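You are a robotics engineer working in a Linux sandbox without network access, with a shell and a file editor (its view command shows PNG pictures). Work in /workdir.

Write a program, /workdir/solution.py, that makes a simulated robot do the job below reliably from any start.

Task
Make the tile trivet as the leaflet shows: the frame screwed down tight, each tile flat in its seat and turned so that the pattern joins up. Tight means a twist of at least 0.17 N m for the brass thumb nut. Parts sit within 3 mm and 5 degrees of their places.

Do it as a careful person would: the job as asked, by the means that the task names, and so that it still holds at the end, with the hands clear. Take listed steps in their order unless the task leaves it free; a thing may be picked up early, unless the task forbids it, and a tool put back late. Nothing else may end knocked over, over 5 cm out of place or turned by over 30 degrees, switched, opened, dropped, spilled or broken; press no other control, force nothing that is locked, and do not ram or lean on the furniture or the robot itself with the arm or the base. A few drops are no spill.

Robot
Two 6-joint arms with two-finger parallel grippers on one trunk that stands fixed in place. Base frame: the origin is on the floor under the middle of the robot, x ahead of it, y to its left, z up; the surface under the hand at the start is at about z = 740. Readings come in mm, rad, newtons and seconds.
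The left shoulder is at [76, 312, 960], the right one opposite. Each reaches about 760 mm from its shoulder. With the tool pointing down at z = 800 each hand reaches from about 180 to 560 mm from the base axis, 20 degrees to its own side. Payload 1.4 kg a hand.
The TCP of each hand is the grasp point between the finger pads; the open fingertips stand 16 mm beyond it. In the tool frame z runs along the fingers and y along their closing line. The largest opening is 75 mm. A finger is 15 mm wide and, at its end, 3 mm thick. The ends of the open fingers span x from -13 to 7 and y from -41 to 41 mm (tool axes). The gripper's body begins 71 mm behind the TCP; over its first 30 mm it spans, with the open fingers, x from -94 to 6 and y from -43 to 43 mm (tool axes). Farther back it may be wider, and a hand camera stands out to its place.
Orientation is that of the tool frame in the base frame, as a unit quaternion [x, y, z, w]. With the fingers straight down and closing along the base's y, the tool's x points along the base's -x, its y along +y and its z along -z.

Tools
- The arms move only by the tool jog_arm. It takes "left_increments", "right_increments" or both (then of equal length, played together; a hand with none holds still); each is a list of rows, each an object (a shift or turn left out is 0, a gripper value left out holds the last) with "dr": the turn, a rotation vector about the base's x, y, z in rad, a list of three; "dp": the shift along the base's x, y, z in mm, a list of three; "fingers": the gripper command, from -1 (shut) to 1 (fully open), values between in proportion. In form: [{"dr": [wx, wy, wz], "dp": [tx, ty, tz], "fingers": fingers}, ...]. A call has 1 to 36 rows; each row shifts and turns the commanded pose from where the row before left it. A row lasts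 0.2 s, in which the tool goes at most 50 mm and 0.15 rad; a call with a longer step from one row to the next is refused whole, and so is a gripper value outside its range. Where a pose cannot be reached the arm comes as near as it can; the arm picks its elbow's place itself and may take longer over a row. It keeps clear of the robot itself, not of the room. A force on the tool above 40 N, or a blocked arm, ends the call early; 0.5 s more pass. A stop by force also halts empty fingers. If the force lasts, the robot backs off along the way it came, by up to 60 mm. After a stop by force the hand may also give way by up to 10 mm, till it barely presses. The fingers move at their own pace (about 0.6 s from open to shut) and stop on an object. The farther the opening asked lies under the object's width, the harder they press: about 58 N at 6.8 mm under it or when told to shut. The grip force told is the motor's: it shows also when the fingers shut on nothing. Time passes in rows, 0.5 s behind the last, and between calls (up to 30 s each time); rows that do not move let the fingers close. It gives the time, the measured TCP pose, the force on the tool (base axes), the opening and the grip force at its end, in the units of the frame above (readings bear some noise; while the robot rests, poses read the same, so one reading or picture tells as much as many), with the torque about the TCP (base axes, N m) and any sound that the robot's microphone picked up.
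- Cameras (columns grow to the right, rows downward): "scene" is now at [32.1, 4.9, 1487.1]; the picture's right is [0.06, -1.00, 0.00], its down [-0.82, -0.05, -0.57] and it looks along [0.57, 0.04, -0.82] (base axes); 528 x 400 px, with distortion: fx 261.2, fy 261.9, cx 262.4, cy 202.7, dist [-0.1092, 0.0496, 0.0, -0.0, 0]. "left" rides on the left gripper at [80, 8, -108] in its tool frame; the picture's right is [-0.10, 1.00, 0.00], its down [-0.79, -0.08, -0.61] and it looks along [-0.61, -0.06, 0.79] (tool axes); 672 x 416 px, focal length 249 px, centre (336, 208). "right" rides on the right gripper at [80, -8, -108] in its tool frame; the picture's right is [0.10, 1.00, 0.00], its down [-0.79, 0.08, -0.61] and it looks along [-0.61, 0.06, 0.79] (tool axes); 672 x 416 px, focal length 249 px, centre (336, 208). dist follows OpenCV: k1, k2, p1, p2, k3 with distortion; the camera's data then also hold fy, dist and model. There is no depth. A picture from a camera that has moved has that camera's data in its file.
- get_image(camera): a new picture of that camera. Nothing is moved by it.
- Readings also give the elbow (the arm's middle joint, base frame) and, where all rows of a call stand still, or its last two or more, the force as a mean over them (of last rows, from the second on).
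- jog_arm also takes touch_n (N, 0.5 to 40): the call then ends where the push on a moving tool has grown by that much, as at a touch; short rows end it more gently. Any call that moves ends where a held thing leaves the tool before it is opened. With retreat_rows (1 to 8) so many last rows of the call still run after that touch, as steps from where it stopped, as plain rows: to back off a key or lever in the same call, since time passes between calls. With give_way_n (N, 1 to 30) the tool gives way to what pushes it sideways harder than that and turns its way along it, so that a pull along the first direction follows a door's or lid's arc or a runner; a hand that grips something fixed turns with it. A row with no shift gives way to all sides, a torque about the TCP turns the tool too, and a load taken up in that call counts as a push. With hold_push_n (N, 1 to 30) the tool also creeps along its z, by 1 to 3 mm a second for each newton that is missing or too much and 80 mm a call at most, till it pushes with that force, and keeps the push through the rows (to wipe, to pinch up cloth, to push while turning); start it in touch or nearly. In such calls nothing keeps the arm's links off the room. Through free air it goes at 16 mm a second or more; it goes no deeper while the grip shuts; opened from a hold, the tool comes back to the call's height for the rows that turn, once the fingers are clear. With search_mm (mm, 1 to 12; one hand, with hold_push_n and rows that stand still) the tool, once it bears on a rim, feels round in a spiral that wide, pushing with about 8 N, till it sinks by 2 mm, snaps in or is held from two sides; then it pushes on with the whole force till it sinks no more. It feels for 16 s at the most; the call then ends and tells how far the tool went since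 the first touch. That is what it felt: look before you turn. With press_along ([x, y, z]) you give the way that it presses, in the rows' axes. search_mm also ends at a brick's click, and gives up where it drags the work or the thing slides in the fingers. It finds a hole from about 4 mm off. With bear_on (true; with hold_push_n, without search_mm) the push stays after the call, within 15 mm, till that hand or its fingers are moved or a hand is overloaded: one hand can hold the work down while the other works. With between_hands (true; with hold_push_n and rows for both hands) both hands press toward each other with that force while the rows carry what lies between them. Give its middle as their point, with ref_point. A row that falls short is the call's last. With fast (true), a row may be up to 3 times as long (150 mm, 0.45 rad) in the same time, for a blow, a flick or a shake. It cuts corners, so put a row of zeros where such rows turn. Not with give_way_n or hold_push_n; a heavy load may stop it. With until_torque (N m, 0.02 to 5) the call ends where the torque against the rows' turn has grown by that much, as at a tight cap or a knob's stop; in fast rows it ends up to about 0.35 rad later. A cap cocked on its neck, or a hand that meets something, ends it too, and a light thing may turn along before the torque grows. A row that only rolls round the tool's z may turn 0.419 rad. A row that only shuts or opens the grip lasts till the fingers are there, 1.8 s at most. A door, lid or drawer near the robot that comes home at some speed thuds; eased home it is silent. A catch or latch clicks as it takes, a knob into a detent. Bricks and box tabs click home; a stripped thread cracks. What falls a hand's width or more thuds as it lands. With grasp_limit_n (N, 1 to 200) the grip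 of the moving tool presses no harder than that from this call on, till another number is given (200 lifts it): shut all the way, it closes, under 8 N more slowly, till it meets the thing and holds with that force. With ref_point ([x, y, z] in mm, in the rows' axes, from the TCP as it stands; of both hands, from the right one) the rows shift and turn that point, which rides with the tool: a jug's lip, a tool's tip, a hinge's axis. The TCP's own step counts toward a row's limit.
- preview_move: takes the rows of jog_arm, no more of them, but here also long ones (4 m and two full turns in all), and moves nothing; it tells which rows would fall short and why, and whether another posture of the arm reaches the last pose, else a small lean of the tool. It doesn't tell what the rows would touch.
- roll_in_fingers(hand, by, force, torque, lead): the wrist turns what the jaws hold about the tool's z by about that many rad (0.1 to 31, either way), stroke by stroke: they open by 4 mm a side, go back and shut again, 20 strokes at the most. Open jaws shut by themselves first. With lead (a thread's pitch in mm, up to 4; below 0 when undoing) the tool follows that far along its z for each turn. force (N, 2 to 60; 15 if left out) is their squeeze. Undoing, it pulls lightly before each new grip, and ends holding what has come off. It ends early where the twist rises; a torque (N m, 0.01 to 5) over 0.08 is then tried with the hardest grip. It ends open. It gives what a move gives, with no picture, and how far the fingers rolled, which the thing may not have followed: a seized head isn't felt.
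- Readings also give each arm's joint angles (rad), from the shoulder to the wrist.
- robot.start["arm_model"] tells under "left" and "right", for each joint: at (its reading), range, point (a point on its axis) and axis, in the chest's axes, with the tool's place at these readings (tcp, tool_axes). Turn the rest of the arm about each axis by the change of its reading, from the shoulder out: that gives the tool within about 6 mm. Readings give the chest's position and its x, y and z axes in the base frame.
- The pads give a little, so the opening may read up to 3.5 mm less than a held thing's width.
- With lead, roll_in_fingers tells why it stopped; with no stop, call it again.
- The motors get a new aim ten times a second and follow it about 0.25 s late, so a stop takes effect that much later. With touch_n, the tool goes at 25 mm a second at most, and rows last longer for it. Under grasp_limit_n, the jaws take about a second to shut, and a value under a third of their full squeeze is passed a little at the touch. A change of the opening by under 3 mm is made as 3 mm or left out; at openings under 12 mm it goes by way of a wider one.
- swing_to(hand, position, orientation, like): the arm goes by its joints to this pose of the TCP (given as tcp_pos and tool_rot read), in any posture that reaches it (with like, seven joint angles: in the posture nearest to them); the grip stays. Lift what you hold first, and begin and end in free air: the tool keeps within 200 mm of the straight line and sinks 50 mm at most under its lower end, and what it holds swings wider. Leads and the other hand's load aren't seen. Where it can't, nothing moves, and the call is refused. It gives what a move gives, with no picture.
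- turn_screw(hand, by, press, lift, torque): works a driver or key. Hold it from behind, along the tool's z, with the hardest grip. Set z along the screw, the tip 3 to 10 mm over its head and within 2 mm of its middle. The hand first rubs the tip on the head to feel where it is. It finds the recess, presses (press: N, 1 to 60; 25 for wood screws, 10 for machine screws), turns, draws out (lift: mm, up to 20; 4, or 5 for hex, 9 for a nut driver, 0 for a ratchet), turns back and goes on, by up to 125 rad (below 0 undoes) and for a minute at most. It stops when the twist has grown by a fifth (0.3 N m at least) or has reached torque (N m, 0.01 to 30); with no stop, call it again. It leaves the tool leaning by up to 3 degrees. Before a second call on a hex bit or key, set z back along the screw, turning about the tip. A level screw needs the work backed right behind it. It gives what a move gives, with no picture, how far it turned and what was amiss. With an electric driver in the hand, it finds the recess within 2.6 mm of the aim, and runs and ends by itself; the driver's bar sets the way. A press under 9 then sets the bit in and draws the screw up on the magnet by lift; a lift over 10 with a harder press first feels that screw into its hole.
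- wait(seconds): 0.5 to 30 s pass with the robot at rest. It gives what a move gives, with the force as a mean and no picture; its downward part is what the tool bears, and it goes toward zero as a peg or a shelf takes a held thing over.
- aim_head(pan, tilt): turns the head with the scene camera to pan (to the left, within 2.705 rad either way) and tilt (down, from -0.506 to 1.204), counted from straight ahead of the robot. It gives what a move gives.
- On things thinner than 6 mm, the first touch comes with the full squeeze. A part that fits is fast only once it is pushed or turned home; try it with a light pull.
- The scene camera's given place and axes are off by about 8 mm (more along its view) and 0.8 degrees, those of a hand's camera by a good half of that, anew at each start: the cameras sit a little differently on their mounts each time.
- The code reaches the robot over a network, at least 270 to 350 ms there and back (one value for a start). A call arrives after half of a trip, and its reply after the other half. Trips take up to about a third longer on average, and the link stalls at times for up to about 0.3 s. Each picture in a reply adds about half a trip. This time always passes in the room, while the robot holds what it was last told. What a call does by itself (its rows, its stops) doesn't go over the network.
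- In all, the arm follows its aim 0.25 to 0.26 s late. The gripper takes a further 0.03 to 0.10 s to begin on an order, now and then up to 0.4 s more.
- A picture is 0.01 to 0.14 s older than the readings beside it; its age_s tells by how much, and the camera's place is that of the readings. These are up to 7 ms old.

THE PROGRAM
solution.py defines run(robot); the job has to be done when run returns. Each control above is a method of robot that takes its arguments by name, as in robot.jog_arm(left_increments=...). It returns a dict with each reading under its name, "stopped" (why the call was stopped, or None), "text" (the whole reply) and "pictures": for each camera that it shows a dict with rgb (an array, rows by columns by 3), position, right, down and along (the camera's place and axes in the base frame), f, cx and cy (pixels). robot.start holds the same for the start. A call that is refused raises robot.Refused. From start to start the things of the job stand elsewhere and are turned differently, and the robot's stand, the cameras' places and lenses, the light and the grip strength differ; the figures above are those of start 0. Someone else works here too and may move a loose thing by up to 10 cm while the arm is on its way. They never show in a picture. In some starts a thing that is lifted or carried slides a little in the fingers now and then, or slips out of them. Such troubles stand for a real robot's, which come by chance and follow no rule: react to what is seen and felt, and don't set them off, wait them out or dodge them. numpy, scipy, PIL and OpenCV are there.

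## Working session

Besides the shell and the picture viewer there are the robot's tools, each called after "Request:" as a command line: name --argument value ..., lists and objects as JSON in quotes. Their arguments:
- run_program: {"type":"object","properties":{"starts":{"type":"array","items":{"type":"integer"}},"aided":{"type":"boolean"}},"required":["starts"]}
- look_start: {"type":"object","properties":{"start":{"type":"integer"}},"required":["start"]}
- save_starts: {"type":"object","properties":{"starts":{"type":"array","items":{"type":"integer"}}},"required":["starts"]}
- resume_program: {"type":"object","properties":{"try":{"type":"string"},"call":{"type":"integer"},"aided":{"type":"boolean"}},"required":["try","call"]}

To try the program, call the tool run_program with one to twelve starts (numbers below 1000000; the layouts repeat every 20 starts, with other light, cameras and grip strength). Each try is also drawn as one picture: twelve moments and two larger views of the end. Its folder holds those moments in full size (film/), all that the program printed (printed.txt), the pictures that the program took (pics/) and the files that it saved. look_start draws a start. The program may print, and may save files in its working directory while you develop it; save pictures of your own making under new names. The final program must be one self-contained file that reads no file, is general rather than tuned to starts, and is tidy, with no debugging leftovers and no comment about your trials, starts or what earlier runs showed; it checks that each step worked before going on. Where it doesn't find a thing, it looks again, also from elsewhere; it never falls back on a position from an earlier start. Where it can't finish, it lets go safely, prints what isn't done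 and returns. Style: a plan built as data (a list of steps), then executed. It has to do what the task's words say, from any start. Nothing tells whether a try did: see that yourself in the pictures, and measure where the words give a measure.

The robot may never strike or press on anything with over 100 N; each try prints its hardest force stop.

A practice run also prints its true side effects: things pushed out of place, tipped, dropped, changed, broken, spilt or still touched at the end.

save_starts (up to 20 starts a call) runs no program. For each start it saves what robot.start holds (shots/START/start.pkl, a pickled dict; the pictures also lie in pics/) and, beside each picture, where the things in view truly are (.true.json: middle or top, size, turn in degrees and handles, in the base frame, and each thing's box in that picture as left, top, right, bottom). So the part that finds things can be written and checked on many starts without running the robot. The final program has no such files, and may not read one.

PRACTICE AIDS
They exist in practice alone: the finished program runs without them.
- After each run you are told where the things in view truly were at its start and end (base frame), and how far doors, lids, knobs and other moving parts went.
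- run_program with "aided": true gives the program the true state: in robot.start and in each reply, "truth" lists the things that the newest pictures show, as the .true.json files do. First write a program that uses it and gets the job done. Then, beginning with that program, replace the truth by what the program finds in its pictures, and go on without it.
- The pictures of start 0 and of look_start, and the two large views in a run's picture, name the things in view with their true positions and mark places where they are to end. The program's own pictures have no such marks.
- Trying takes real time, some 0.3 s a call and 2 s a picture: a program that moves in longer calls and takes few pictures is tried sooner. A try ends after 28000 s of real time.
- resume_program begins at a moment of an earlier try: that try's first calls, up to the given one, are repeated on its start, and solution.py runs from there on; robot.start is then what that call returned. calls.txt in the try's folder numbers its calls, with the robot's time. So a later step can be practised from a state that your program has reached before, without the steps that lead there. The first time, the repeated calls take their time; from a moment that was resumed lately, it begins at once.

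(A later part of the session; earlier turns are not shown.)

```bash
cd /workdir && cat src/c_render.py
```

```text
# ---------------------------------------------------------------- drawing models and fitting them to pictures

MAT, WOOD = (150, 155, 165), (170, 145, 115)


@dataclass
class Face:
    points: np.ndarray
    normal: np.ndarray
    colour: np.ndarray
    texture: np.ndarray = None


def hull_faces(points, colour, side_shade=0.55, top=None, texture=None):
    """The faces of the convex body round the points; the upward one may have its own look."""
    points = np.asarray(points, float)
    planes, faces = [], []
    for plane in ConvexHull(points).equations:
        if any(norm(plane - other) < 1e-4 for other in planes):
            continue
        planes.append(plane)
        n = plane[:3]
        ring = points[np.abs(points @ n + plane[3]) < 1e-4]
        d = ring - ring.mean(0)
        ring = ring[np.argsort(np.arctan2(d @ np.cross(n, d[0]), d @ d[0]))]
        shade = side_shade + (1 - side_shade) * max(n[2], 0)
        is_top = n[2] > 0.999
        look = np.array(top if is_top and top is not None else colour, np.float32) * shade
        faces.append(Face(ring, n, look, texture if is_top else None))
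    return faces


def box(xs, ys, zs, colour, **look):
    return hull_faces(list(itertools.product(xs, ys, zs)), colour, **look)


def circle(x, y, z, radius, count=16):
    a = np.arange(count) * 2 * np.pi / count
    return np.c_[x + radius * np.cos(a), y + radius * np.sin(a), np.full(count, z)]


def lathe(x, y, profile, colour, count=16, **look):
    return hull_faces(np.vstack([circle(x, y, z, r, count) for r, z in profile]), colour, **look)


def placed(T, faces):
    """The faces of a model, carried into another frame."""
    return [Face(apply(T, f.points), T[:3, :3] @ f.normal, f.colour,
                 None if f.texture is None else (f.texture[0], T @ f.texture[1])) for f in faces]


@dataclass
class View:
    """A picture without lens distortion; camera is where the readings put it."""
    rgb: np.ndarray
    K: np.ndarray
    camera: np.ndarray
    clear: np.ndarray

    def project(self, points):
        p = np.asarray(points) @ self.K.T
        return p[..., :2] / np.maximum(p[..., 2:], 1e-3)

    def rays(self, pixels):
        pixels = np.asarray(pixels, float)
        return np.concatenate([pixels, np.ones(pixels.shape[:-1] + (1,))], -1) @ np.linalg.inv(self.K).T

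    def crop(self, left, top, right, bottom, scale=1):
        """A part of the picture, made smaller by a whole factor."""
        h, w = self.clear.shape
        left, top = int(np.clip(left, 0, w - 8 * scale)), int(np.clip(top, 0, h - 8 * scale))
        cols = max(8, (int(min(right, w)) - left) // scale)
        rows = max(8, (int(min(bottom, h)) - top) // scale)
        part = np.s_[top:top + rows * scale, left:left + cols * scale]
        K = rescaled(self.K - [[0, 0, left], [0, 0, top], [0, 0, 0]], 1 / scale)
        rgb = cv2.resize(self.rgb[part], (cols, rows), interpolation=cv2.INTER_AREA)
        clear = cv2.resize(self.clear[part].astype(np.float32), (cols, rows), interpolation=cv2.INTER_AREA)
        return View(rgb, K, self.camera, clear > 0.99)


def rescaled(K, factor):
    return np.array([[factor, 0, (factor - 1) / 2], [0, factor, (factor - 1) / 2], [0, 0, 1]]) @ K


def make_view(picture):
    K = np.array([[picture["f"], 0, picture["cx"]], [0, picture.get("fy", picture["f"]), picture["cy"]], [0, 0, 1]])
    rgb = np.asarray(picture["rgb"], np.float32)
    if picture.get("dist") is not None:
        rgb = cv2.undistort(rgb, K, np.asarray(picture["dist"], float))
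    axes = np.column_stack([picture["right"], picture["down"], picture["along"]])
    camera = pose(picture["position"], Rotation.from_matrix(axes).as_matrix())
    return View(rgb, K, camera, np.ones(rgb.shape[:2], bool))


def clip_near(points, near=12.0):
    if points[:, 2].min() >= near:
        return points
    kept = []
    for a, b in zip(points, np.roll(points, -1, 0)):
        if a[2] >= near:
            kept.append(a)
        if (a[2] >= near) != (b[2] >= near):
            kept.append(a + (b - a) * (near - a[2]) / (b[2] - a[2]))
    return np.array(kept).reshape(-1, 3)


def render(view, bodies, fine, background):
    """Draws (pose in the camera's frame, faces) pairs.

    Gives the picture, and at fine times its size the inverse depth and the index of the body.
    """
    h, w = view.clear.shape
    K = rescaled(view.K, fine)
    K_inv = np.linalg.inv(K)
    size = np.array([w * fine, h * fine])
    nearness = np.zeros(size[::-1], np.float32)
    label = np.zeros(size[::-1], np.int16)
    colours, owners, textured = [np.float32(background)], [-1], []
    for index, (T, faces) in enumerate(bodies):
        R, t = T[:3, :3], T[:3, 3]
        eye = -R.T @ t
        for face in faces:
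            offset = face.normal @ (face.points[0] - eye)
            if offset > -0.05:
                continue
            points = clip_near(face.points @ R.T + t)
            if len(points) < 3:
                continue
            pixels = points @ K[:2].T / points[:, 2:]
            low = np.maximum(np.floor(pixels.min(0)), 0).astype(int)
            high = np.minimum(np.ceil(pixels.max(0)) + 1, size).astype(int)
            if (high <= low).any():
                continue
            part = np.s_[low[1]:high[1], low[0]:high[0]]
            u = np.arange(low[0], high[0], dtype=np.float32)
            v = np.arange(low[1], high[1], dtype=np.float32)[:, None]
            inside = convex_mask(pixels, u, v)
            a, b, c = np.float32(R @ face.normal @ K_inv / offset)
            near = a * u + (b * v + c)
            inside &= near > nearness[part]
            np.copyto(nearness[part], near, where=inside)
            np.copyto(label[part], len(colours), where=inside)
            if face.texture is not None:
                textured.append((len(colours), part, low, face.texture[0], T @ face.texture[1]))
            colours.append(face.colour)
            owners.append(index)
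    image = np.take(np.array(colours).clip(0, 255).astype(np.uint8), label, axis=0)
    for number, part, low, bitmap, T in textured:
        H = (K - [[0, 0, low[0]], [0, 0, low[1]], [0, 0, 0]]) @ T[:3, [0, 1, 3]]
        inside = label[part] == number
        drawn = cv2.warpPerspective(bitmap, H, inside.shape[::-1], borderMode=cv2.BORDER_REPLICATE)
        np.copyto(image[part], drawn, where=inside[..., None])
    image = cv2.resize(image, (w, h), interpolation=cv2.INTER_AREA).astype(np.float32)
    return image, nearness, np.take(np.array(owners, np.int8), label)


def convex_mask(corners, u, v):
    """Which pixels of the grid (u across, v down) lie in the convex polygon."""
    step = np.concatenate([corners[1:], corners[:1]]) - corners
    dv = np.where(np.abs(step[:, 1]) < 1e-9, 1e-9, step[:, 1])
    t = (v - corners[:, 1]) / dv
    crossing = corners[:, 0] + t * step[:, 0]
    hit = (t >= 0) & (t <= 1)
    first = np.where(hit, crossing, np.inf).min(1, keepdims=True).astype(np.float32)
    last = np.where(hit, crossing, -np.inf).max(1, keepdims=True).astype(np.float32)
    return (u >= first) & (u <= last)


OPPONENT = np.float32([[0.33, 0.33, 0.33], [0.6, 0, -0.6], [-0.4, 0.8, -0.4]])


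def opponent(rgb, blur):
    return cv2.GaussianBlur(cv2.transform(rgb, OPPONENT), (0, 0), blur)


def profiles(image, centres, normals, reach):
    """Slope of the colour along each normal, in steps of half a pixel."""
    steps = np.arange(-2 * reach - 1, 2 * reach + 2) * 0.5
    grid = (centres[:, None] + steps[:, None] * normals[:, None]).astype(np.float32)
    values = cv2.remap(image, grid, None, cv2.INTER_CUBIC, borderMode=cv2.BORDER_REPLICATE)
    return values[:, 2:] - values[:, :-2]


def edge_samples(drawn, spacing):
    """Points on the edges of a drawn picture, with the edges' normals."""
    gx = cv2.Sobel(drawn, cv2.CV_32F, 1, 0, scale=0.125)
    gy = cv2.Sobel(drawn, cv2.CV_32F, 0, 1, scale=0.125)
    ones = np.ones((1, 3), np.float32)
    xx, xy, yy = (cv2.transform(m, ones) for m in (gx * gx, gx * gy, gy * gy))
    energy = xx + yy
    h, w = (np.array(energy.shape) // spacing) * spacing
    cells = energy[:h, :w].reshape(h // spacing, spacing, w // spacing, spacing).swapaxes(1, 2)
    cells = cells.reshape(h // spacing, w // spacing, -1)
    row, col = np.nonzero(cells.max(2) > 16)
    best = cells[row, col].argmax(1)
    v, u = row * spacing + best // spacing, col * spacing + best % spacing
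    crest = energy[v, u] > 0.6 * cv2.dilate(energy, np.ones((3, 3)))[v, u]
    xx, xy, yy = (cv2.GaussianBlur(m, (0, 0), 1.2)[v, u] for m in (xx, xy, yy))
    straight = np.hypot(xx - yy, 2 * xy) > 0.6 * (xx + yy)
    angle = 0.5 * np.arctan2(2 * xy, xx - yy)
    keep = crest & straight
    return np.c_[u, v][keep].astype(float), np.c_[np.cos(angle), np.sin(angle)][keep]


def look_up(image, pixels):
    h, w = image.shape[:2]
    index = np.rint(pixels).astype(int)
    return image[np.clip(index[..., 1], 0, h - 1), np.clip(index[..., 0], 0, w - 1)]


def match_profiles(drawn, seen, centres, normals, outline, reach, half=3):
    """For each edge point the three best shifts along its normal, and how well they match.

    On the outline, where the ground's colour isn't known, a step to any colour counts nearly as much.
    """
    window = np.exp(-0.5 * (np.arange(-2 * half, 2 * half + 1) * 0.5 / (0.6 * half)) ** 2).astype(np.float32)
    model = profiles(drawn, centres, normals, half)
    real = profiles(seen, centres, normals, half + reach)
    weighted = model * window[:, None]
    slides = sliding_window_view(real, len(window), axis=1)
    dot = np.einsum("nkcs,nsc->nk", slides, weighted)
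    shape = np.einsum("nsc,nc->ns", weighted, model[:, 2 * half]) / (np.linalg.norm(model[:, 2 * half], axis=1)[:, None] + 1e-6)
    dot = np.maximum(dot, 0.87 * outline[:, None] * np.linalg.norm(np.einsum("nkcs,ns->nkc", slides, shape), axis=2))
    power = sliding_window_view((real ** 2).sum(2), len(window), axis=1) @ window
    own = (model * weighted).sum((1, 2))[:, None]
    score = dot / np.sqrt(own * (power + 0.02 * own + 8))
    before, at, after = score[:, :-2], score[:, 1:-1], score[:, 2:]
    peaks = np.where((at >= before) & (at > after), at, 0)
    order = np.argsort(-peaks, axis=1)[:, :3]
    before, at, after, peaks = (np.take_along_axis(m, order, 1) for m in (before, at, after, peaks))
    between = 0.5 * (before - after) / np.minimum(before - 2 * at + after, -1e-6)
    return (order + 1 + np.clip(between, -0.5, 0.5)) * 0.5 - reach, np.maximum(peaks, 0)


@dataclass
class Edges:
    """Edge points of a model (camera frame) and where the picture shows such edges."""
    pixels: np.ndarray
    normals: np.ndarray
    points: np.ndarray
    shifts: np.ndarray
    scores: np.ndarray


def find_edges(view, T, faces, others, reach, fine, background, spacing, lowest):
    drawn, nearness, owner = render(view, [(T, faces)] + list(others), fine, background)
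    drawn = opponent(drawn, 0.9)
    pixels, normals = edge_samples(drawn, spacing)
    sides = (pixels[:, None] + np.array([-1.5, 0, 1.5])[:, None] * normals[:, None] + 0.5) * fine - 0.5
    near = look_up(nearness, sides)
    front = near.argmax(1)[:, None]
    owners = look_up(owner, sides)
    mine = np.take_along_axis(owners, front, 1)[:, 0] == 0
    clear = cv2.erode(view.clear.astype(np.uint8), np.ones((5, 5)), borderValue=0)
    points = view.rays(pixels) / np.maximum(near.max(1), 1e-6)[:, None]
    keep = mine & (look_up(clear, pixels) > 0) & (apply(inv(T), points)[:, 2] > lowest)
    if keep.sum() < 8:
        return None
    pixels, normals, points = pixels[keep], normals[keep], points[keep]
    shifts, scores = match_profiles(drawn, opponent(view.rgb, 0.6), pixels, normals, owners[keep].any(1), reach)
    scores = scores * (look_up(clear, pixels[:, None] + shifts[..., None] * normals[:, None]) > 0)
    return Edges(pixels, normals, points, shifts, scores)


def edge_jacobian(view, points, normals, origin):
    """Pixels along each normal for a shift of the body and a turn about its origin."""
    z = points[:, 2:]
    g = normals * [view.K[0, 0], view.K[1, 1]]
    g = np.c_[g, -(g * points[:, :2] / z).sum(1)] / z
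    return np.c_[g, np.cross(points - origin, g)]


@dataclass
class Fit:
    """A pose in the camera's frame, its covariance, and the share of edge points that agree."""
    T: np.ndarray
    cov: np.ndarray
    agree: float = 0.0
    count: int = 0
    points: np.ndarray = None
    hits: np.ndarray = None

    def spread(self, point=(0, 0, 0)):
        """Standard deviation (mm) of a point of the body, in its worst direction."""
        J = np.c_[np.eye(3), np.cross(self.T[:3, :3] @ np.asarray(point, float), np.eye(3))]
        return float(np.sqrt(np.linalg.eigvalsh(J @ self.cov @ J.T)[-1]))


def solve_edges(view, edges, T, expected, prior, reach):
    """The pose that agrees with most matched edges; prior is the information about expected."""
    local = apply(inv(T), edges.points)
    quality = edges.scores ** 4
    trust = min(1.0, (30 / len(local)) ** 0.5) / 0.45 ** 2
    for width in np.geomspace(max(reach * 0.6, 0.8), 0.6, 10):
        points = apply(T, local)
        slid = ((view.project(points) - edges.pixels) * edges.normals).sum(1)
        error = edges.shifts - slid[:, None]
        weight = quality * np.exp(-0.5 * (error / width) ** 2)
        weight /= weight.sum(1, keepdims=True) + 0.15
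        J = edge_jacobian(view, points, edges.normals, T[:3, 3])
        scale = trust * (0.6 / width) ** 2
        information = scale * (J.T * weight.sum(1)) @ J + prior
        pull = scale * J.T @ (weight * error).sum(1) + prior @ gap(expected, T)
        T = moved(T, np.linalg.solve(information, pull))
    hits = ((np.abs(error) < 1.0) & (edges.scores > 0.6)).any(1)
    return Fit(T, np.linalg.inv(information), float(hits.mean()), len(hits), local, hits)


def extent(view, T, faces, margin):
    points = apply(T, np.vstack([f.points for f in faces]))
    if points[:, 2].min() < 12:
        return 0, 0, view.clear.shape[1], view.clear.shape[0]
    pixels = view.project(points)
    return (*(pixels.min(0) - margin), *(pixels.max(0) + margin))


def loose_prior(mm, degrees):
    return np.diag(1 / np.r_[np.full(3, mm), np.full(3, degrees * DEG)] ** 2)


def fit(view, T, faces, prior, passes, others=(), fixed_to_it=(), background=MAT, expected=None, lowest=-np.inf):
    """Moves a model (pose T in the camera's frame) till its edges lie on the picture's.

    Each pass gives the factor by which the picture is made smaller and the reach in its pixels.
    At full size, edges below the model's height lowest are left out: shadows pass for them too easily.
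    """
    expected = T if expected is None else expected
    result = Fit(T, np.linalg.inv(prior))
    for number, (scale, reach) in enumerate(passes):
        part = view.crop(*extent(view, result.T, faces, (reach + 6) * scale), scale)
        fine = 3 if number == len(passes) - 1 else 2
        spacing = 3 if part.clear.size > 6000 else 2
        carried = result.T @ inv(T)
        around = list(others) + [(carried @ place, shape) for place, shape in fixed_to_it]
        edges = find_edges(part, result.T, faces, around, reach, fine, background, spacing, lowest if scale == 1 else -np.inf)
        if edges is None:
            return Fit(T, np.linalg.inv(prior))
        result = solve_edges(part, edges, result.T, expected, prior, reach)
    return result


def features(rgb, clear):
    """Colour edges of like strength whatever the light."""
    image = opponent(np.log(rgb + 25), 0.8) * np.float32([0.6, 1, 1])
    g = np.dstack([cv2.Sobel(image, cv2.CV_32F, 1, 0, scale=0.125), cv2.Sobel(image, cv2.CV_32F, 0, 1, scale=0.125)])
    g /= np.sqrt((g ** 2).sum(2, keepdims=True) + 0.03 ** 2)
    return g * cv2.erode(clear.astype(np.uint8), np.ones((3, 3)))[..., None]


def correlate(image, template):
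    return sum(cv2.matchTemplate(np.ascontiguousarray(image[..., c:c + 3]), np.ascontiguousarray(template[..., c:c + 3]),
                                 cv2.TM_CCORR) for c in (0, 3))


def search(view, T, faces, reach, scale, spins=(0,), background=MAT):
    """Swings a model about the camera to where, within reach pixels, it looks most like the picture."""
    part = view.crop(*extent(view, T, faces, reach + 4 * scale), scale)
    pad = reach // scale
    seen = np.pad(features(part.rgb, part.clear), ((pad, pad), (pad, pad), (0, 0)))
    best = (-1, T)
    for spin in spins:
        trial = T @ turn(z=spin)
        drawn, _, owner = render(part, [(trial, faces)], 2, background)
        if owner.max() < 0:
            continue
        template = features(drawn, np.ones_like(part.clear))
        score = correlate(seen, template) / ((template ** 2).sum() + 1e-6)
        v, u = np.unravel_index(score.argmax(), score.shape)
        if score[v, u] > best[0]:
            centre = np.argwhere(owner == 0).mean(0)[::-1] / 2
            a, b = (r / norm(r) for r in part.rays([centre, centre + [u - pad, v - pad]]))
            best = (score[v, u], turn(*np.cross(a, b)) @ trial)
    return best[1]
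```

```bash
cd /workdir && cat devlib.py build.py e4.py e5.py ed.py off.py zz.py; cat mock.py
```

```text
import pickle, time, traceback
np.set_printoptions(precision=1,suppress=True,linewidth=200)
class Rec:
    """dev only: records calls"""
    me=None
    def __init__(s,r): s.r=r; s.start=r.start; s.Refused=r.Refused; s.calls=[]; s.t=0; s.n=0; s.truth=r.start.get('truth'); s.lines=[]; s.traces=[]; s.moves=[]; Rec.me=s
    def __getattr__(s,name):
        def f(**k):
            try: o=getattr(s.r,name)(**k)
            except s.Refused as e: s.calls.append((name,k,str(e))); log('REFUSED',name,str(e)[:200]); raise
            s.n+=1; s.t=o.get('time_s',s.t)
            if o.get('pictures') and 'truth' in o: s.truth=o['truth']
            if o.get('stopped'): log('STOPPED',o['stopped'])
            c=dict(o)
            if o.get('pictures'): c['pictures']={n:{a:b for a,b in p.items() if a!='rgb'} for n,p in o['pictures'].items()}
            s.calls.append((name,k,c))
            return o
        return f
    def save(s):
        open('log.txt','w').write('\n'.join(s.lines)+'\n')
        st=dict(s.start); st['pictures']={n:{a:b for a,b in p.items() if a!='rgb'} for n,p in st['pictures'].items()}
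        pickle.dump(dict(start=st,calls=s.calls,traces=s.traces,moves=s.moves),open('rec.pkl','wb'))
def log(*a):
    r=Rec.me
    if r: r.lines.append(f'{r.n:4d} {r.t:5.0f} '+' '.join(str(x) for x in a))
def show(d):
    d=np.array(d,float); d[3:]/=DEG
    return '['+' '.join(f'{x:.1f}' for x in d[:3])+(' | '+' '.join(f'{x:.1f}' for x in d[3:]) if len(d)>3 else '')+']'
def trace(hand,view,what,f):
    r=Rec.me
    if r: r.traces.append(dict(n=r.n,hand=hand.name,what=what,T=f.T,cov=f.cov,agree=f.agree,px=None if f.points is None else view.project(apply(f.T,f.points)).astype(np.float16),hits=f.hits,q=hand.q,camera=view.camera,mount=hand.mount,opening=hand.opening))
    if f.agree<.6: log('  weak',what,round(f.agree,2),f.count)
def describe(m):
    if m.hand is None: return 'NONE'
    t=m.grip.tool; side=np.arcsin(t[2,1])/DEG; lean=np.arctan2(-t[2,0],-t[2,2])/DEG
    return f"{m.hand.name} lean{lean:.0f} side{side:.0f} az{yaw_of(m.start@t@FINGERS_DOWN)/DEG:.0f} tip{apply(t,TIP)}"+(' rough' if m.grip.rough else '')+(' final' if m.final else f' to {m.end[:2,3]}')+f" cost{m.cost:.1f}"
_send=Arm.send
def _logged(self,c,*a,**k):
    q0=self.q.copy(); e=self.boost.copy(); _send(self,c,*a,**k)
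    if Rec.me: Rec.me.moves.append((Rec.me.n,self.name,q0,np.array(c),self.q.copy(),e))
Arm.send=_logged
_run=run
def run(robot):
    r=Rec(robot); t0=time.process_time()
    try: (globals().get('experiment') or _run)(r)
    except Exception: log(traceback.format_exc()); print(traceback.format_exc()[-700:])
    finally: log('cpu',round(time.process_time()-t0)); r.save(); print('calls',r.n,'time',r.t,'cpu',round(time.process_time()-t0))
KINDS={k.name:k for k in (LIGHT_RAIL,DARK_RAIL,NUT)+TILES}
def checkpoint(job,tag=''):
    r=Rec.me; log('CHECKPOINT',r.n,tag)
    st=dict(board=job.board,scene_camera=job.scene_camera,parts=[(p.kind.name,p.T,p.seat.name if p.seat else None,p.failures,p.astray) for p in job.parts],
      hands=[dict({k:v for k,v in vars(h).items() if k not in('robot','reply','held','sightings')},held=job.parts.index(h.held) if h.held else None) for h in job.hands])
    pickle.dump(st,open(f'state{r.n}.pkl','wb'))
def restore(job):
    import base64
    st=pickle.loads(base64.b64decode(STATE)); seats={s.name:s for s in SEATS}
    job.board,job.scene_camera=st['board'],st['scene_camera']
    job.parts=[Part(KINDS[k],T,seats.get(s),*f) for k,T,s,*f in st['parts']]; job.surveyed=True
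    for h,d in zip(job.hands,st['hands']):
        vars(h).update(d); h.held=None if d['held'] is None else job.parts[d['held']]
def resumed(cls,robot):
    full=dict(FIRST); full.update({k:v for k,v in robot.start.items() if k!='pictures'}); robot.start=full
    for p in full['pictures'].values(): p['rgb']=np.zeros((4,4,3))
    job=cls(robot); restore(job); return job
def truth_near(T):
    r=Rec.me
    if not r or not r.truth or not any('base' not in t['name'] and 'board' not in t['name'] for t in r.truth): return ''
    t=min((t for t in r.truth if 'base' not in t['name'] and 'board' not in t['name']),key=lambda t:norm(np.array(t['centre'])-T[:3,3]+[8,8,0]))
    return f"true {t['name'][:6]} {t['centre']} yaw{t['yaw']} tilt{t['tilt']}"
import sys,glob
# build.py final | dev [experiment.py]
src=''.join(('\n' if i else '')+open(f).read() for i,f in enumerate(sorted(glob.glob('src/*.py'))))
if sys.argv[1]=='final': src=''.join(l for l in src.splitlines(True) if not l.rstrip().endswith('# DEV'))
else: src+=''.join(open(f).read() for f in sys.argv[2:])+open('devlib.py').read()
import os
if os.environ.get('RESUME'):
    import base64,pickle
    d,n=os.environ['RESUME'].split(':'); d=glob.glob('runs/'+d)[0]
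    first=pickle.load(open(d+'/rec.pkl','rb'))['start']
    src+='import base64\nSTATE=%r\nFIRST=pickle.loads(base64.b64decode(%r))\n'%(base64.b64encode(open(f'{d}/state{n}.pkl','rb').read()),base64.b64encode(pickle.dumps(first)))
compile(src,'solution.py','exec'); open('solution.py','w').write(src); print(len(src.splitlines()),'lines')

def experiment(robot):
    job=Assembler(robot)
    plan=make_plan(job)[:5]
    for step in plan:
        if not carry_out(job,step): break

def experiment(robot):
    job=Assembler(robot)
    for step in make_plan(job)[:3]: carry_out(job,step)
    job.survey()
    h=job.hands[0]
    part=min((p for p in job.parts if p.kind in TILES),key=lambda p:norm(p.T[:2,3]-[690,290]))
    k=0
    for roll,lean in [(0,52),(0,46),(0,30),(0.3,52),(0.6,52),(1,40)]:
      for press in (2.5,6):
        try:
            def pp():
                point=apply(part.T,(0,0,6)); b=bearing('left',point)
                tool=hand_pose(point-[8*np.cos(b),8*np.sin(b),0],b,lean*DEG)
                return tool@pose(TIP)@turn(z=roll*np.pi/2)@shift(0,0,0)@pose(-TIP)
            if lean==30 and part.T[0,3]>650: continue
            h.travel(shift(z=30)@pp(),0); job.inspect(h,part); tool=pp(); before=part.T
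            way=np.array([-15.,0,0]) if k%2==0 else np.array([0,18.*(-1)**(k//2),0]); k+=1
            if press>5: way=np.array([-15.,0,0]) if k%4==0 else way
            log('TRY',roll,lean,press,way,truth_near(part.T))
            h.reach(shift(z=10)@tool,step=7); h.settle(shift(z=10)@tool,tip_tolerance(4,2),tries=3)
            tools=[shift(*d[:2])@tool for d in np.linspace(0*way,way,5)]
            h.reach(shift(z=-1)@tool,step=5); q0=h.tool@pose(TIP)
            h.scrape(tools,press)
            log('  finger went',show(gap(h.tool@pose(TIP),q0)))
            h.reach(shift(z=28)@tools[-1],step=7)
            job.inspect(h,part)
            log('  tile went',show(gap(part.T,before)),truth_near(part.T))
        except Trouble as t: log('TROUBLE',t); job.free_hands()
def sub(p,*pairs):
    p='/workdir/src/'+p; s=open(p).read()
    for a,b in zip(pairs[::2],pairs[1::2]):
        assert s.count(a)==1,(p,a,s.count(a))
        s=s.replace(a,b)
    open(p,'w').write(s)
def between(p,a,b,new):
    p='/workdir/src/'+p; s=open(p).read(); i=s.index(a); j=s.index(b,i) if b else len(s)
    open(p,'w').write(s[:i]+new+s[j:])
# offline access to a run's pictures
exec(open('/workdir/hdr.py').read())
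import glob
class Run:
    def __init__(s,name):
        s.d=d=glob.glob(f'/workdir/runs/{name}')[0]; s.R=R=pickle.load(open(d+'/rec.pkl','rb'))
        files=sorted((f for f in glob.glob(d+'/pics/*.png') if not f.split('/')[-1].startswith('000')),key=lambda f:int(f.split('/')[-1].split('_')[0]))
        s.calls=[c for c in R['calls'] if isinstance(c[2],dict)]
        ns=[i+1 for i,c in enumerate(s.calls) if c[0]=='get_image']; s.F=dict(zip(ns,files[len(files)-len(ns):])); s.traces=R['traces']
    def view(s,n,t=None):
        c=s.calls[n-1]; p=dict(c[2]['pictures'][c[1]['camera']]); p['rgb']=cv2.imread(s.F[n])[...,::-1]
        v=make_view(p)
        t=t or next((t for t in s.traces if t['n']==n),None)
        if t:
            v.camera=t['camera']; v.clear[BODY_ROW:]=False; fingers=np.zeros(v.clear.shape,np.uint8)
            for points in finger_points(t['opening']):
                cv2.fillConvexPoly(fingers,np.int32(np.rint(cv2.convexHull(np.float32(v.project(apply(inv(t['mount']),points)))))),1)
            v.clear&=cv2.dilate(fingers,np.ones((3,3)))==0
        return v
    def at(s,n): return {t['what']:t for t in s.traces if t['n']==n}
# zz.py what half size cols RUN:n,n RUN:n ...  : zooms from several runs in one picture
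import os
exec(open('off.py').read())
what=sys.argv[1].split(','); half=float(sys.argv[2]); size=int(sys.argv[3]); cols=int(sys.argv[4]); ims=[]
for a in sys.argv[5:]:
    name,ns=a.split(':'); r=Run(name); ns=ns.split(',')
    for t in r.traces:
        if t['what'] in what and str(t['n']) in ns:
            v=r.view(t['n'],t); c=v.project(t['T'][:3,3]); h=half*249/t['T'][2,3]; k=size/2/h
            M=np.array([[k,0,size/2-k*c[0]],[0,k,size/2-k*c[1]]]); im=cv2.warpAffine(v.rgb,M,(size,size),flags=cv2.INTER_LANCZOS4)
            im=np.ascontiguousarray((255*(im.clip(0,255)/255)**.75)[...,::-1].astype(np.uint8))
            if os.environ.get('PTS') and t['px'] is not None:
                for p,hh in zip(t['px'].astype(float),t['hits']): cv2.circle(im,tuple(int(x) for x in M@[*p,1]),1,(0,220,0) if hh else (0,0,255),-1)
            cv2.putText(im,f"{name.split('start')[1]}:{t['n']} {t['agree']:.2f}",(3,14),0,.5,(0,0,255),1); ims.append(im)
while len(ims)%cols: ims.append(ims[0]*0)
cv2.imwrite('v/o.png',np.vstack([np.hstack(ims[i:i+cols]) for i in range(0,len(ims),cols)]))
"""kinematic mock of the robot for logic tests:  python3 mock.py START [drop_probability]"""
exec(open('hdr.py').read())
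import os
Arm.lead=lambda self,q,d: 0*d
RUNNING_FRICTION[:]=0; PULSE_GAIN[:]=0.85
NAMES={'light frame rail':LIGHT_RAIL,'dark frame rail':DARK_RAIL,'middle tile':MIDDLE_TILE,'edge tile':EDGE_TILE,'corner tile':CORNER_TILE,'brass thumb nut':NUT}
class Mock:
    class Refused(Exception): pass
    def __init__(s,n,drop=0):
        s.rng=np.random.default_rng(n); s.drop=drop
        st=pickle.load(open(f'shots/{n}/start.pkl','rb')); s.start=st; s.t=0
        tr=json.load(open(f'shots/{n}/pics/000_scene.true.json')); tr=tr['things'] if isinstance(tr,dict) else tr
        s.board=shift(533,[t for t in tr if t['name'].startswith('light')][0]['centre'][1]+168,757)
        s.B=Bench.__new__(Bench); s.B.board=s.board; s.B.parts=[]
        for t in tr:
            if t['name'] not in NAMES: continue
            k=NAMES[t['name']]; T=pose(t['centre'])@turn(z=t['yaw']*DEG)
            if t['tilt']>45: T=T@turn(y=-t['tilt']*DEG)
            s.B.parts.append(Part(k,s.B.resting(k,T)))
        while sum(p.kind is NUT for p in s.B.parts)<4:
            p=Part(NUT,s.B.resting(NUT,shift(s.rng.uniform(350,600),s.rng.uniform(-560,-470))))
            if all(apart(p.T,o.T)>60 for o in s.B.parts): s.B.parts.append(p)
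        class R: start=st
        s.q={h:Arm(R,h).q for h in SIDE}; s.cmd={h:forward(h,s.q[h]) for h in SIDE}
        s.mount={h:inv(s.cmd[h])@make_view(st['pictures'][h]).camera for h in SIDE}
        s.open={h:75. for h in SIDE}; s.held={h:None for h in SIDE}; s.torque={h:0 for h in SIDE}; s.turned={}
        s.scene=make_view(st['pictures']['scene'])
    def reply(s,stopped=None):
        r=dict(stopped=stopped,time_s=s.t)
        for h,sg in SIDE.items():
            q=s.q[h]; T=forward(h,q)
            r.update({h+'_joint angles':[-sg*q[0],q[1],0,q[2],q[3],sg*q[4]+np.pi/2,-sg*q[5]],h+'_tcp_pos':T[:3,3],h+'_tool_rot':Rotation.from_matrix(T[:3,:3]).as_quat(),
              h+'_opening':s.open[h],h+'_wrist_torque':[0,0,s.torque[h]],h+'_contact_force':[0,0,0],h+'_finger_force':0})
        return r
    def release(s,h):
        p,_=s.held[h]; s.held[h]=None
        if p.seat: return
        for seat in SEATS:
            G=s.board@seat.T
            if seat.kind is p.kind and apart(G,p.T)<4 and p.T[2,3]<G[2,3]+22:
                p.T=shift(z=seat.stop)@min(twins(p.kind,G),key=lambda T:norm(gap(T,p.T)[3:])); p.seat=seat; s.turned[p]=0
                if p.kind is not NUT and s.rng.random()<s.drop*3: p.T=p.T@shift(z=1.6)@turn(y=(3.2 if p.kind in TILES else 1.2)*DEG); log('MOCK hang')
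                return
        T=p.T
        if p.kind is NUT and tilt_of(T)>35*DEG: T=pose(T[:3,3])@turn(z=np.arctan2(-T[1,2],-T[0,2]))@turn(y=-(SIDE_REST if tilt_of(T)<140*DEG else np.pi))
        else: T=pose(T[:3,3])@turn(z=yaw_of(T))
        p.T=s.B.resting(p.kind,T)
    def move(s,h):
        old=forward(h,s.q[h]); s.q[h]=np.clip(inverse(h,s.cmd[h]),JOINT_LOW,JOINT_HIGH); T=forward(h,s.q[h])
        if s.held[h]:
            p,hold=s.held[h]
            if p.seat:
                d=-yaw_of(T@inv(old)); s.turned[p]=min(s.turned[p]+d,5.5*2*np.pi+0.6); s.torque[h]=0.07+0.63*max(0,s.turned[p]-5.5*2*np.pi)
                p.T=shift(z=max(0,5.5-s.turned[p]/2/np.pi))@s.board@p.seat.T
            else:
                p.T=T@hold
                if p.T[2,3]>805 and s.rng.random()<s.drop/12:
                    log('MOCK drop'); 
                    if p.kind is NUT: p.T=p.T@turn(z=s.rng.uniform(0,6))@turn(y=s.rng.choice([0,1.5,3.1]))
                    s.release(h); s.open[h]=0
        if not s.held[h]:
            pts,rad=hand_points(s.open[h]); 
            c=Obstacles(fixture_boxes(s.board)+[(p.T,np.array(p.kind.size)/2) for p in s.B.parts if p.kind is not NUT]).clearance(T,s.open[h])
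            if s.open[h]<1 and c<0:
                for p in s.B.fitted():
                    if p.kind is not NUT: p.T=min(twins(p.kind,s.board@p.seat.T),key=lambda X:norm(gap(X,p.T)[3:]))
            elif c<-2.5: log('MOCK collision',round(c,1))
    def jog_arm(s,left_increments=None,right_increments=None,until_torque=None):
        h='left' if left_increments else 'right'; t0=s.torque[h]; s.t+=.9
        for row in left_increments or right_increments:
            assert norm(row['dp'])<=50 and norm(row['dr'])<=.15
            s.t+=.2; s.cmd[h]=moved(s.cmd[h],np.r_[row['dp'],row['dr']]); s.move(h)
            if 'fingers' in row:
                want=(row['fingers']+1)*37.5; T=forward(h,s.q[h])
                if s.held[h] and want>s.open[h]: s.release(h); s.torque[h]=0
                if not s.held[h] and want<s.open[h]:
                    for p in s.B.parts:
                        L=inv(T)@p.T; local=apply(inv(p.T)@T,[0,0,13])
                        if want<1 and s.open[h]>20 and (np.abs(local)<np.array(p.kind.size)/2+[1,1,4]).all() and not(p.seat and p.kind is not NUT):
                            L[1,3]=0; s.held[h]=(p,L); want=np.ptp(apply(L,surface_of(p.kind))[:,1])-1; break
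                if not(s.held[h] and want<s.open[h] and want<1): s.open[h]=want
            if until_torque and s.torque[h]-t0>until_torque: return s.reply('stopped at torque')
        return s.reply()
    def swing_to(s,hand,position,orientation):
        s.cmd[hand]=pose(position,Rotation.from_quat(orientation).as_matrix()); s.move(hand); s.t+=2; return s.reply()
    def aim_head(s,**k): return s.reply()
    def get_image(s,camera):
        s.t+=.7
        if camera=='scene': C=s.scene.camera; K=s.scene.K; shape=(400,528); extra=[]
        else: T=forward(camera,s.q[camera]); C=T@s.mount[camera]; K=np.array([[249,0,336],[0,249,208],[0,0,1.]]); shape=(416,672); extra=[(inv(C)@T,finger_faces(s.open[camera]))]
        v=View(None,K,C,np.ones(shape,bool))
        img=render(v,[(inv(C)@s.board,BOARD.faces+MAT_FACES)]+[(inv(C)@p.T,p.kind.faces) for p in s.B.parts]+extra,2,WOOD)[0]
        img=(cv2.GaussianBlur(img,(0,0),.6)+s.rng.normal(0,2,img.shape)).clip(0,255).astype(np.uint8)
        s.last=img
        return dict(s.reply(),pictures={camera:dict(rgb=img,f=K[0,0],fy=K[1,1],cx=K[0,2],cy=K[1,2],position=C[:3,3],right=C[:3,0],down=C[:3,1],along=C[:3,2])})
if __name__=='__main__':
    n=int(sys.argv[1]); m=Mock(n,float(sys.argv[2]) if len(sys.argv)>2 else 0); os.makedirs(f'mock/{n}',exist_ok=True); os.chdir(f'mock/{n}')
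    checkpoint=lambda job,tag='': (log('CHECKPOINT',tag,round(time.process_time())),open('log.txt','w').write('\n'.join(Rec.me.lines)))
    run(m); print(n,'seated',len(m.B.fitted()),'tight',sum(t>5.5*2*np.pi+.27 for t in m.turned.values()))
```

```bash
cd /workdir && for s in 0 4 14 17 19; do echo "== $s"; awk '/INSERT (far|near) (left|right) tile/{p=1} /CHECKPOINT|TAKE/{p=0} p' runs/025_start$s/log.txt | grep -E "INSERT|seated|RUB|not in|wiggle" | cut -c1-110 | head -24; done
```

```text
== 0
1137  2284 INSERT far left tile drop 5.0 slant 0.0
1148  2303   seated [-0.2 -1.6 0.2 | 0.7 -0.2 -0.2] height 0.6 1.0 true corner [586.0, 78.0, 764.0] yaw-1.0 ti
1164  2336 INSERT far right tile drop 6.0 slant 0.0
1179  2361   seated [1.3 -0.8 1.4 | -4.2 0.1 0.2] height 3.3 0.98 true corner [583.0, -29.0, 766.0] yaw-91.0 t
1179  2361 RUB left lean 40
1184  2375   seated [1.0 0.0 0.2 | -0.4 0.4 -0.0] height 0.5 1.0 true corner [586.0, -29.0, 764.0] yaw-91.0 ti
1200  2402 INSERT near left tile drop 7.0 slant 0.0
1212  2424   seated [-0.2 0.7 -0.6 | -0.7 0.2 0.1] height -0.2 0.98 true corner [479.0, 80.0, 764.0] yaw90.0 t
1232  2454 INSERT near right tile drop 5.0 slant 0.0
1243  2473   seated [0.4 -3.1 1.8 | -4.7 0.3 -0.4] height 4.0 0.98 true corner [478.0, -25.0, 766.0] yaw180.0 
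1243  2473 RUB left lean 24
1248  2487   seated [-0.7 -0.0 0.3 | 0.0 0.1 -0.2] height 0.3 0.96 true corner [480.0, -28.0, 764.0] yaw180.0 
== 4
1504  3213 INSERT far left tile drop 6.0 slant 0.0
1512  3228   wiggle
1520  3244   seated [-0.3 0.4 -0.4 | 0.1 -0.1 0.2] height -0.4 0.97 true corner [586.0, -22.0, 764.0] yaw-1.0 
1550  3332 INSERT far right tile drop 4.5 slant 0.0
1561  3353   seated [0.2 0.0 -0.4 | 0.1 -0.3 -0.4] height -0.2 1.0 true corner [586.0, -128.0, 764.0] yaw-90.0
1591  3436 INSERT near left tile drop 5.5 slant 0.0
1602  3456   seated [-0.2 0.3 0.7 | 0.4 0.8 -0.4] height 1.2 0.94 true corner [479.0, -22.0, 764.0] yaw90.0 ti
1614  3482 INSERT near right tile drop 5.5 slant 0.0
1625  3502   seated [-0.4 -0.7 0.2 | 0.2 -0.3 -0.2] height 0.4 0.96 true corner [480.0, -128.0, 764.0] yaw-180
== 14
1717  3398 INSERT far left tile drop 5.5 slant 0.0
1735  3458 INSERT far left tile drop 5.5 slant 0.0
1746  3478   seated [-0.6 0.0 1.2 | 0.4 4.1 0.1] height 3.2 0.84 true corner [584.0, -21.0, 766.0] yaw-1.0 til
1746  3478 RUB left lean 40
1751  3493   seated [-0.4 -0.9 1.1 | 0.0 0.8 -0.5] height 1.5 0.94 true corner [588.0, -23.0, 764.0] yaw-1.0 t
1785  3588 INSERT far right tile drop 5.0 slant 0.0
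1796  3609   seated [-0.3 -0.7 1.3 | -3.5 -0.6 -0.1] height 3.1 0.96 true corner [583.0, -128.0, 766.0] yaw-90
1796  3609 RUB right lean 33
1801  3623   seated [-0.3 0.6 0.4 | -0.3 -1.0 -0.7] height 0.9 1.0 true corner [587.0, -128.0, 764.0] yaw-91.0
1838  3712 INSERT near left tile drop 7.0 slant 0.0
1878  3803 INSERT near left tile drop 6.5 slant 0.0
1914  3892 INSERT near left tile drop 6.0 slant 0.0
1929  3920   seated [-0.7 0.4 0.5 | 0.4 -0.1 -0.2] height 0.7 0.97 true corner [479.0, -22.0, 764.0] yaw90.0 t
1964  3996 INSERT near right tile drop 6.5 slant 0.0
1985  4043 INSERT near right tile drop 6.0 slant 0.0
2000  4067   seated [0.0 -0.6 -0.1 | -0.2 -0.0 -0.2] height 0.0 0.97 true corner [479.0, -128.0, 764.0] yaw180
== 17
2136  4181 INSERT far left tile drop 6.0 slant 0.0
2147  4201   seated [-0.6 0.7 -0.1 | -0.0 -0.0 0.2] height -0.1 0.81 true corner [587.0, 129.0, 764.0] yaw0.0 
2158  4221 INSERT far right tile drop 4.5 slant 0.0
2178  4260 INSERT far right tile drop 5.0 slant 0.0
2189  4280   seated [-2.3 -0.2 1.8 | 0.1 4.5 -0.5] height 3.8 0.98 true corner [586.0, 25.0, 766.0] yaw-90.0 t
2189  4280 RUB left lean 33
2194  4294   seated [0.3 1.2 0.2 | -0.3 0.2 -0.1] height 0.4 0.97 true corner [588.0, 21.0, 764.0] yaw-90.0 ti
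2212  4322 INSERT near left tile drop 7.0 slant 0.0
2230  4350   seated [0.8 0.4 0.4 | 0.9 0.1 -1.2] height 0.8 0.89 true corner [480.0, 128.0, 764.0] yaw89.0 til
2248  4379 INSERT near right tile drop 6.5 slant 0.0
2259  4398   seated [0.1 -2.8 2.3 | -4.5 -0.0 -0.3] height 4.3 0.95 true corner [479.0, 25.0, 766.0] yaw180.0 
2259  4398 RUB left lean 16
2264  4414   seated [-1.4 -1.0 0.9 | -1.0 -0.3 0.2] height 1.5 0.9 true corner [481.0, 22.0, 764.0] yaw180.0 t
== 19
1315  2656 INSERT far left tile drop 4.0 slant 0.0
1336  2687   seated [1.5 -4.7 1.7 | -3.5 0.0 -0.1] height 3.3 1.0 true corner [588.0, 75.0, 766.0] yaw-1.0 til
1336  2687 RUB left lean 33
1341  2701   seated [0.3 -1.7 3.7 | -3.7 1.4 -0.6] height 5.9 0.97 true corner [588.0, 75.0, 766.0] yaw-1.0 ti
1341  2701 RUB left lean 33
1346  2716   seated [1.8 -4.8 1.9 | -4.0 0.1 0.0] height 3.7 1.0 true corner [589.0, 76.0, 766.0] yaw0.0 tilt5
1346  2716 RUB left lean 33
1351  2730   seated [-0.3 -3.5 3.3 | -2.9 0.9 0.5] height 5.0 0.93 true corner [589.0, 76.0, 766.0] yaw0.0 til
1361  2755   seated [0.5 -1.6 3.5 | -3.7 1.4 -0.3] height 5.7 0.97 true corner [589.0, 76.0, 766.0] yaw0.0 til
1361  2755 RUB left lean 33
1366  2768   seated [0.4 -1.8 3.7 | -3.5 1.4 -0.3] height 5.8 0.98 true corner [589.0, 75.0, 766.0] yaw0.0 til
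1366  2768 RUB left lean 33
1371  2781   seated [0.3 -1.7 3.7 | -3.6 1.5 -0.3] height 5.9 0.96 true corner [589.0, 75.0, 766.0] yaw0.0 til
1371  2781 RUB left lean 33
1376  2795   seated [-0.5 -3.6 3.4 | -2.8 1.1 0.6] height 5.1 0.93 true corner [589.0, 75.0, 766.0] yaw0.0 til
1397  2854 INSERT far left tile drop 7.0 slant 0.0
1403  2867   wiggle
1406  2874   not in
1414  2883   wiggle
1417  2889   not in
1427  2900   wiggle
1430  2906   not in
1456  2979 INSERT far left tile drop 7.0 slant 0.0
1464  2993   wiggle
```

```bash
cd /workdir && for s in 5 0 14; do echo "== $s"; grep -E "TIGHTEN|felt|turned|STOPPED| end |unsettled|TROUBLE tighten" runs/025_start$s/log.txt | cut -c12-100 | awk '/TIGHTEN/{if(n)for(i=(n>11?n-11:0);i<n;i++)print a[i]; print; n=0; next}{a[n++]=$0}END{for(i=(n>11?n-11:0);i<n;i++)print a[i]}' | cut -c1-70 | tr '\n' ';' | sed 's/  */ /g; s/TIGHTEN/\nTIGHTEN/g'; echo; done
```

```text
== 5

TIGHTEN far left nut left 40 -44 lean 48; unsettled [0.3 4.5 -2.4 | 4.2 2.3 3.4]; unsettled [-2.1 2.7 -2.8 | 3.6 3.3 2.9]; unsettled [-1.2 3.9 -2.0 | 4.7 2.5 3.1]; unsettled [-2.0 4.8 -1.9 | 4.6 2.8 3.3]; unsettled [-2.1 2.3 -3.8 | 2.9 3.8 2.4]; unsettled [-1.3 6.4 -3.0 | 3.7 3.5 3.0]; unsettled [-1.2 4.9 -3.4 | 3.9 3.1 3.0]; unsettled [-1.0 5.9 -2.3 | 5.2 2.3 3.5]; unsettled [-1.2 3.0 -2.2 | 4.2 2.8 2.9]; unsettled [1.7 0.8 7.0 | 2.8 2.6 2.4];TROUBLE tighten the far left nut : the far left nut does not come tigh;
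TIGHTEN far left nut left 40 -44 lean 48; unsettled [0.9 -1.1 8.7 | -0.8 2.0 0.3]; unsettled [7.5 -2.2 14.1 | 0.8 0.4 1.4]; unsettled [5.4 -3.0 12.1 | 0.3 0.9 1.0]; unsettled [5.7 -4.2 12.1 | 0.1 0.9 1.0]; unsettled [5.7 -4.1 11.9 | 0.2 0.9 1.0]; unsettled [3.5 -0.5 7.4 | 0.9 1.3 1.3]; unsettled [4.2 -3.3 12.1 | 0.8 1.8 1.2]; unsettled [7.9 -5.0 16.0 | 0.4 1.4 1.1]; unsettled [6.8 -4.4 15.9 | 1.2 2.0 1.6]; unsettled [7.2 -3.3 16.2 | 1.5 1.0 2.4];TROUBLE tighten the far left nut : the base is not where it was ;
TIGHTEN far left nut left 40 -44 lean 48; felt 0.42 0.32 [4.9, -4.3, -1.6] 22.7; turned -17 height -1.0; felt 0.44 0.29 [3.8, -4.3, -1.1] 22.7; turned -17 height -0.9;
TIGHTEN far right nut right 60 -60 lean 48; turned -119 height -0.7; felt 0.08 -0.02 [3.5, -0.6, -1.4] 22.7;STOPPED stopped in row 11 (right hand): the torque grew by the amount ; turned -70 height -1.0; felt 0.27 0.18 [4.3, -1.0, -0.5] 22.7;STOPPED stopped in row 3 (right hand): the torque grew by the amount a; turned -26 height -1.3; felt 0.38 0.29 [3.2, -1.5, 0.4] 22.7; turned -15 height -1.4; felt 0.35 0.25 [3.5, -0.5, -1.2] 22.7; turned -16 height -1.3;
TIGHTEN near left nut left 100 -100 lean 12; turned -23 height 1.1; felt 0.12 0.05 [2.5, -2.9, 1.3] 22.7;STOPPED stopped in row 27 (left hand): the torque grew by the amount a; turned -177 height 0.9; felt 0.14 0.07 [3.8, -3.7, 0.9] 22.4;STOPPED stopped in row 6 (left hand): the torque grew by the amount as; turned -41 height 0.7; felt 0.42 0.35 [4.5, -3.9, 0.8] 22.7; turned -15 height 0.6; felt 0.41 0.34 [3.8, -3.1, 0.3] 22.7; turned -16 height 0.6;
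TIGHTEN near right nut right 100 -100 lean 0; turned -179 height 0.4; felt 0.07 0.01 [-2.7, -2.0, 0.5] 22.4; end 0.14; turned -198 height -0.0; felt 0.13 0.06 [-2.6, -1.2, 0.1] 22.7;STOPPED stopped in row 7 (right hand): the torque grew by the amount a; turned -52 height -0.6; felt 0.28 0.21 [-3.0, -1.3, 2.2] 22.4; turned -15 height -0.5; felt 0.28 0.21 [-2.9, -1.4, 0.7] 22.4; turned -16 height -0.3;
== 0

TIGHTEN far left nut left 52 -56 lean 48; turned -108 height 0.1; felt 0.09 0.0 [3.9, -2.4, -0.3] 22.3; end 0.11; turned -107 height -0.3; felt 0.1 0.01 [4.5, -1.8, 0.1] 22.6;STOPPED stopped in row 7 (left hand): the torque grew by the amount as; turned -52 height -1.7; felt 0.38 0.29 [4.5, -3.7, -1.6] 22.6; turned -17 height -1.2; felt 0.42 0.33 [5.3, -3.2, 0.2] 22.3; turned -17 height -2.0;
TIGHTEN far right nut right 52 -52 lean 48; turned -103 height -1.4; felt 0.09 0.01 [4.2, 0.9, 0.1] 22.6; end 0.14; turned -103 height -1.7; felt 0.28 0.19 [4.7, 0.2, 0.7] 22.6;STOPPED stopped in row 3 (right hand): the torque grew by the amount a; turned -28 height -2.2; felt 0.45 0.36 [4.7, -0.5, 0.6] 22.6; turned -15 height -2.4; felt 0.43 0.34 [4.3, 0.3, -1.4] 22.6; turned -16 height -2.7;
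TIGHTEN near left nut left 100 -100 lean 0; turned -200 height -1.3; felt 0.04 -0.02 [-4.5, 1.3, 2.5] 22.6; end 0.07; turned -200 height -1.7; felt 0.11 0.06 [-3.8, -0.3, 0.6] 22.6; end 0.25; turned -199 height -2.2; felt 0.48 0.42 [-5.0, 0.4, 1.4] 22.3; turned -15 height -2.5; felt 0.43 0.37 [-3.7, 0.5, 2.0] 22.3; turned -15 height -2.8;
TIGHTEN near right nut right 100 -100 lean 0; turned -200 height 0.6; felt 0.1 0.04 [-0.7, -1.7, 0.8] 22.3; end 0.1; turned -200 height 0.0; felt 0.1 0.04 [-1.5, -2.2, 0.9] 22.6;STOPPED stopped in row 25 (right hand): the torque grew by the amount ; turned -171 height -0.6; felt 0.43 0.36 [-4.2, -4.1, 1.2] 22.3; turned -15 height -1.1; felt 0.43 0.36 [-2.2, -3.2, 0.4] 22.3; turned -15 height -1.2;
== 14
STOPPED stopped in row 4 (right hand): the held thing left the tool; t;STOPPED stopped in row 6 (right hand): the held thing left the tool; t;
TIGHTEN far left nut left 36 -36 lean 48; unsettled [-3.5 2.5 -7.6 | 4.1 5.1 2.7]; unsettled [-1.3 0.3 -2.1 | 4.1 3.3 2.9]; unsettled [-6.2 6.4 -0.8 | 4.2 5.8 2.7]; unsettled [-2.7 5.2 -8.8 | 5.3 4.2 2.8]; unsettled [1.7 3.5 -1.8 | 4.6 3.1 3.1]; unsettled [3.9 1.0 3.1 | 3.3 2.9 2.7]; unsettled [2.5 0.9 0.0 | 2.9 3.3 2.8]; unsettled [2.0 2.7 -0.5 | 4.1 2.5 3.5]; unsettled [-2.3 3.3 -6.3 | 4.1 4.2 2.9]; unsettled [-7.9 10.6 -12.1 | 3.6 7.4 2.6];TROUBLE tighten the far left nut : the base is not where it was ;
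TIGHTEN far left nut left 36 -36 lean 48; felt 0.49 0.39 [5.1, -4.0, -1.2] 22.5; turned -17 height -2.0; felt 0.48 0.33 [5.0, -4.2, -0.9] 22.5; turned -17 height -2.0;
TIGHTEN far right nut right 52 -52 lean 48; felt 0.09 0.0 [6.1, 0.4, -1.7] 22.5; end 0.1; turned -104 height -0.2; felt 0.2 0.11 [5.8, 0.7, -0.8] 22.5;STOPPED stopped in row 3 (right hand): the torque grew by the amount a; turned -27 height -0.6; unsettled [0.3 1.8 3.4 | -1.2 0.6 1.3]; felt 0.38 0.29 [-0.1, -1.1, 0.1] 22.5; turned -16 height -0.8; felt 0.31 0.22 [3.5, -0.6, -0.4] 22.5; turned -16 height -0.9;
TIGHTEN near left nut left 100 -100 lean 12; turned -153 height 0.4; felt 0.08 0.02 [5.0, -3.3, 1.0] 22.5; end 0.08; turned -199 height -0.0; felt 0.11 0.04 [2.2, -2.1, -1.2] 22.5;STOPPED stopped in row 27 (left hand): the torque grew by the amount a; turned -186 height -0.4; felt 0.41 0.34 [3.9, -3.1, 0.2] 22.5; turned -15 height -0.7; felt 0.39 0.32 [2.5, -3.0, -0.5] 22.8; turned -16 height -0.7;
TIGHTEN near right nut right 100 -100 lean 0; turned -163 height -1.4; felt 0.47 0.39 [-2.6, -2.1, 2.4] 22.5; turned -14 height -2.2; felt 0.47 0.39 [-0.4, -2.2, 1.1] 22.5; turned -14 height -1.8;STOPPED stopped in row 6 (right hand): the held thing left the tool; t;STOPPED stopped in row 7 (left hand): the held thing left the tool; th;STOPPED stopped in row 6 (right hand): the held thing left the tool; t;STOPPED stopped in row 6 (right hand): the held thing left the tool; t;STOPPED stopped in row 6 (left hand): the held thing left the tool; th;STOPPED stopped in row 5 (left hand): the held thing left the tool; th;
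```

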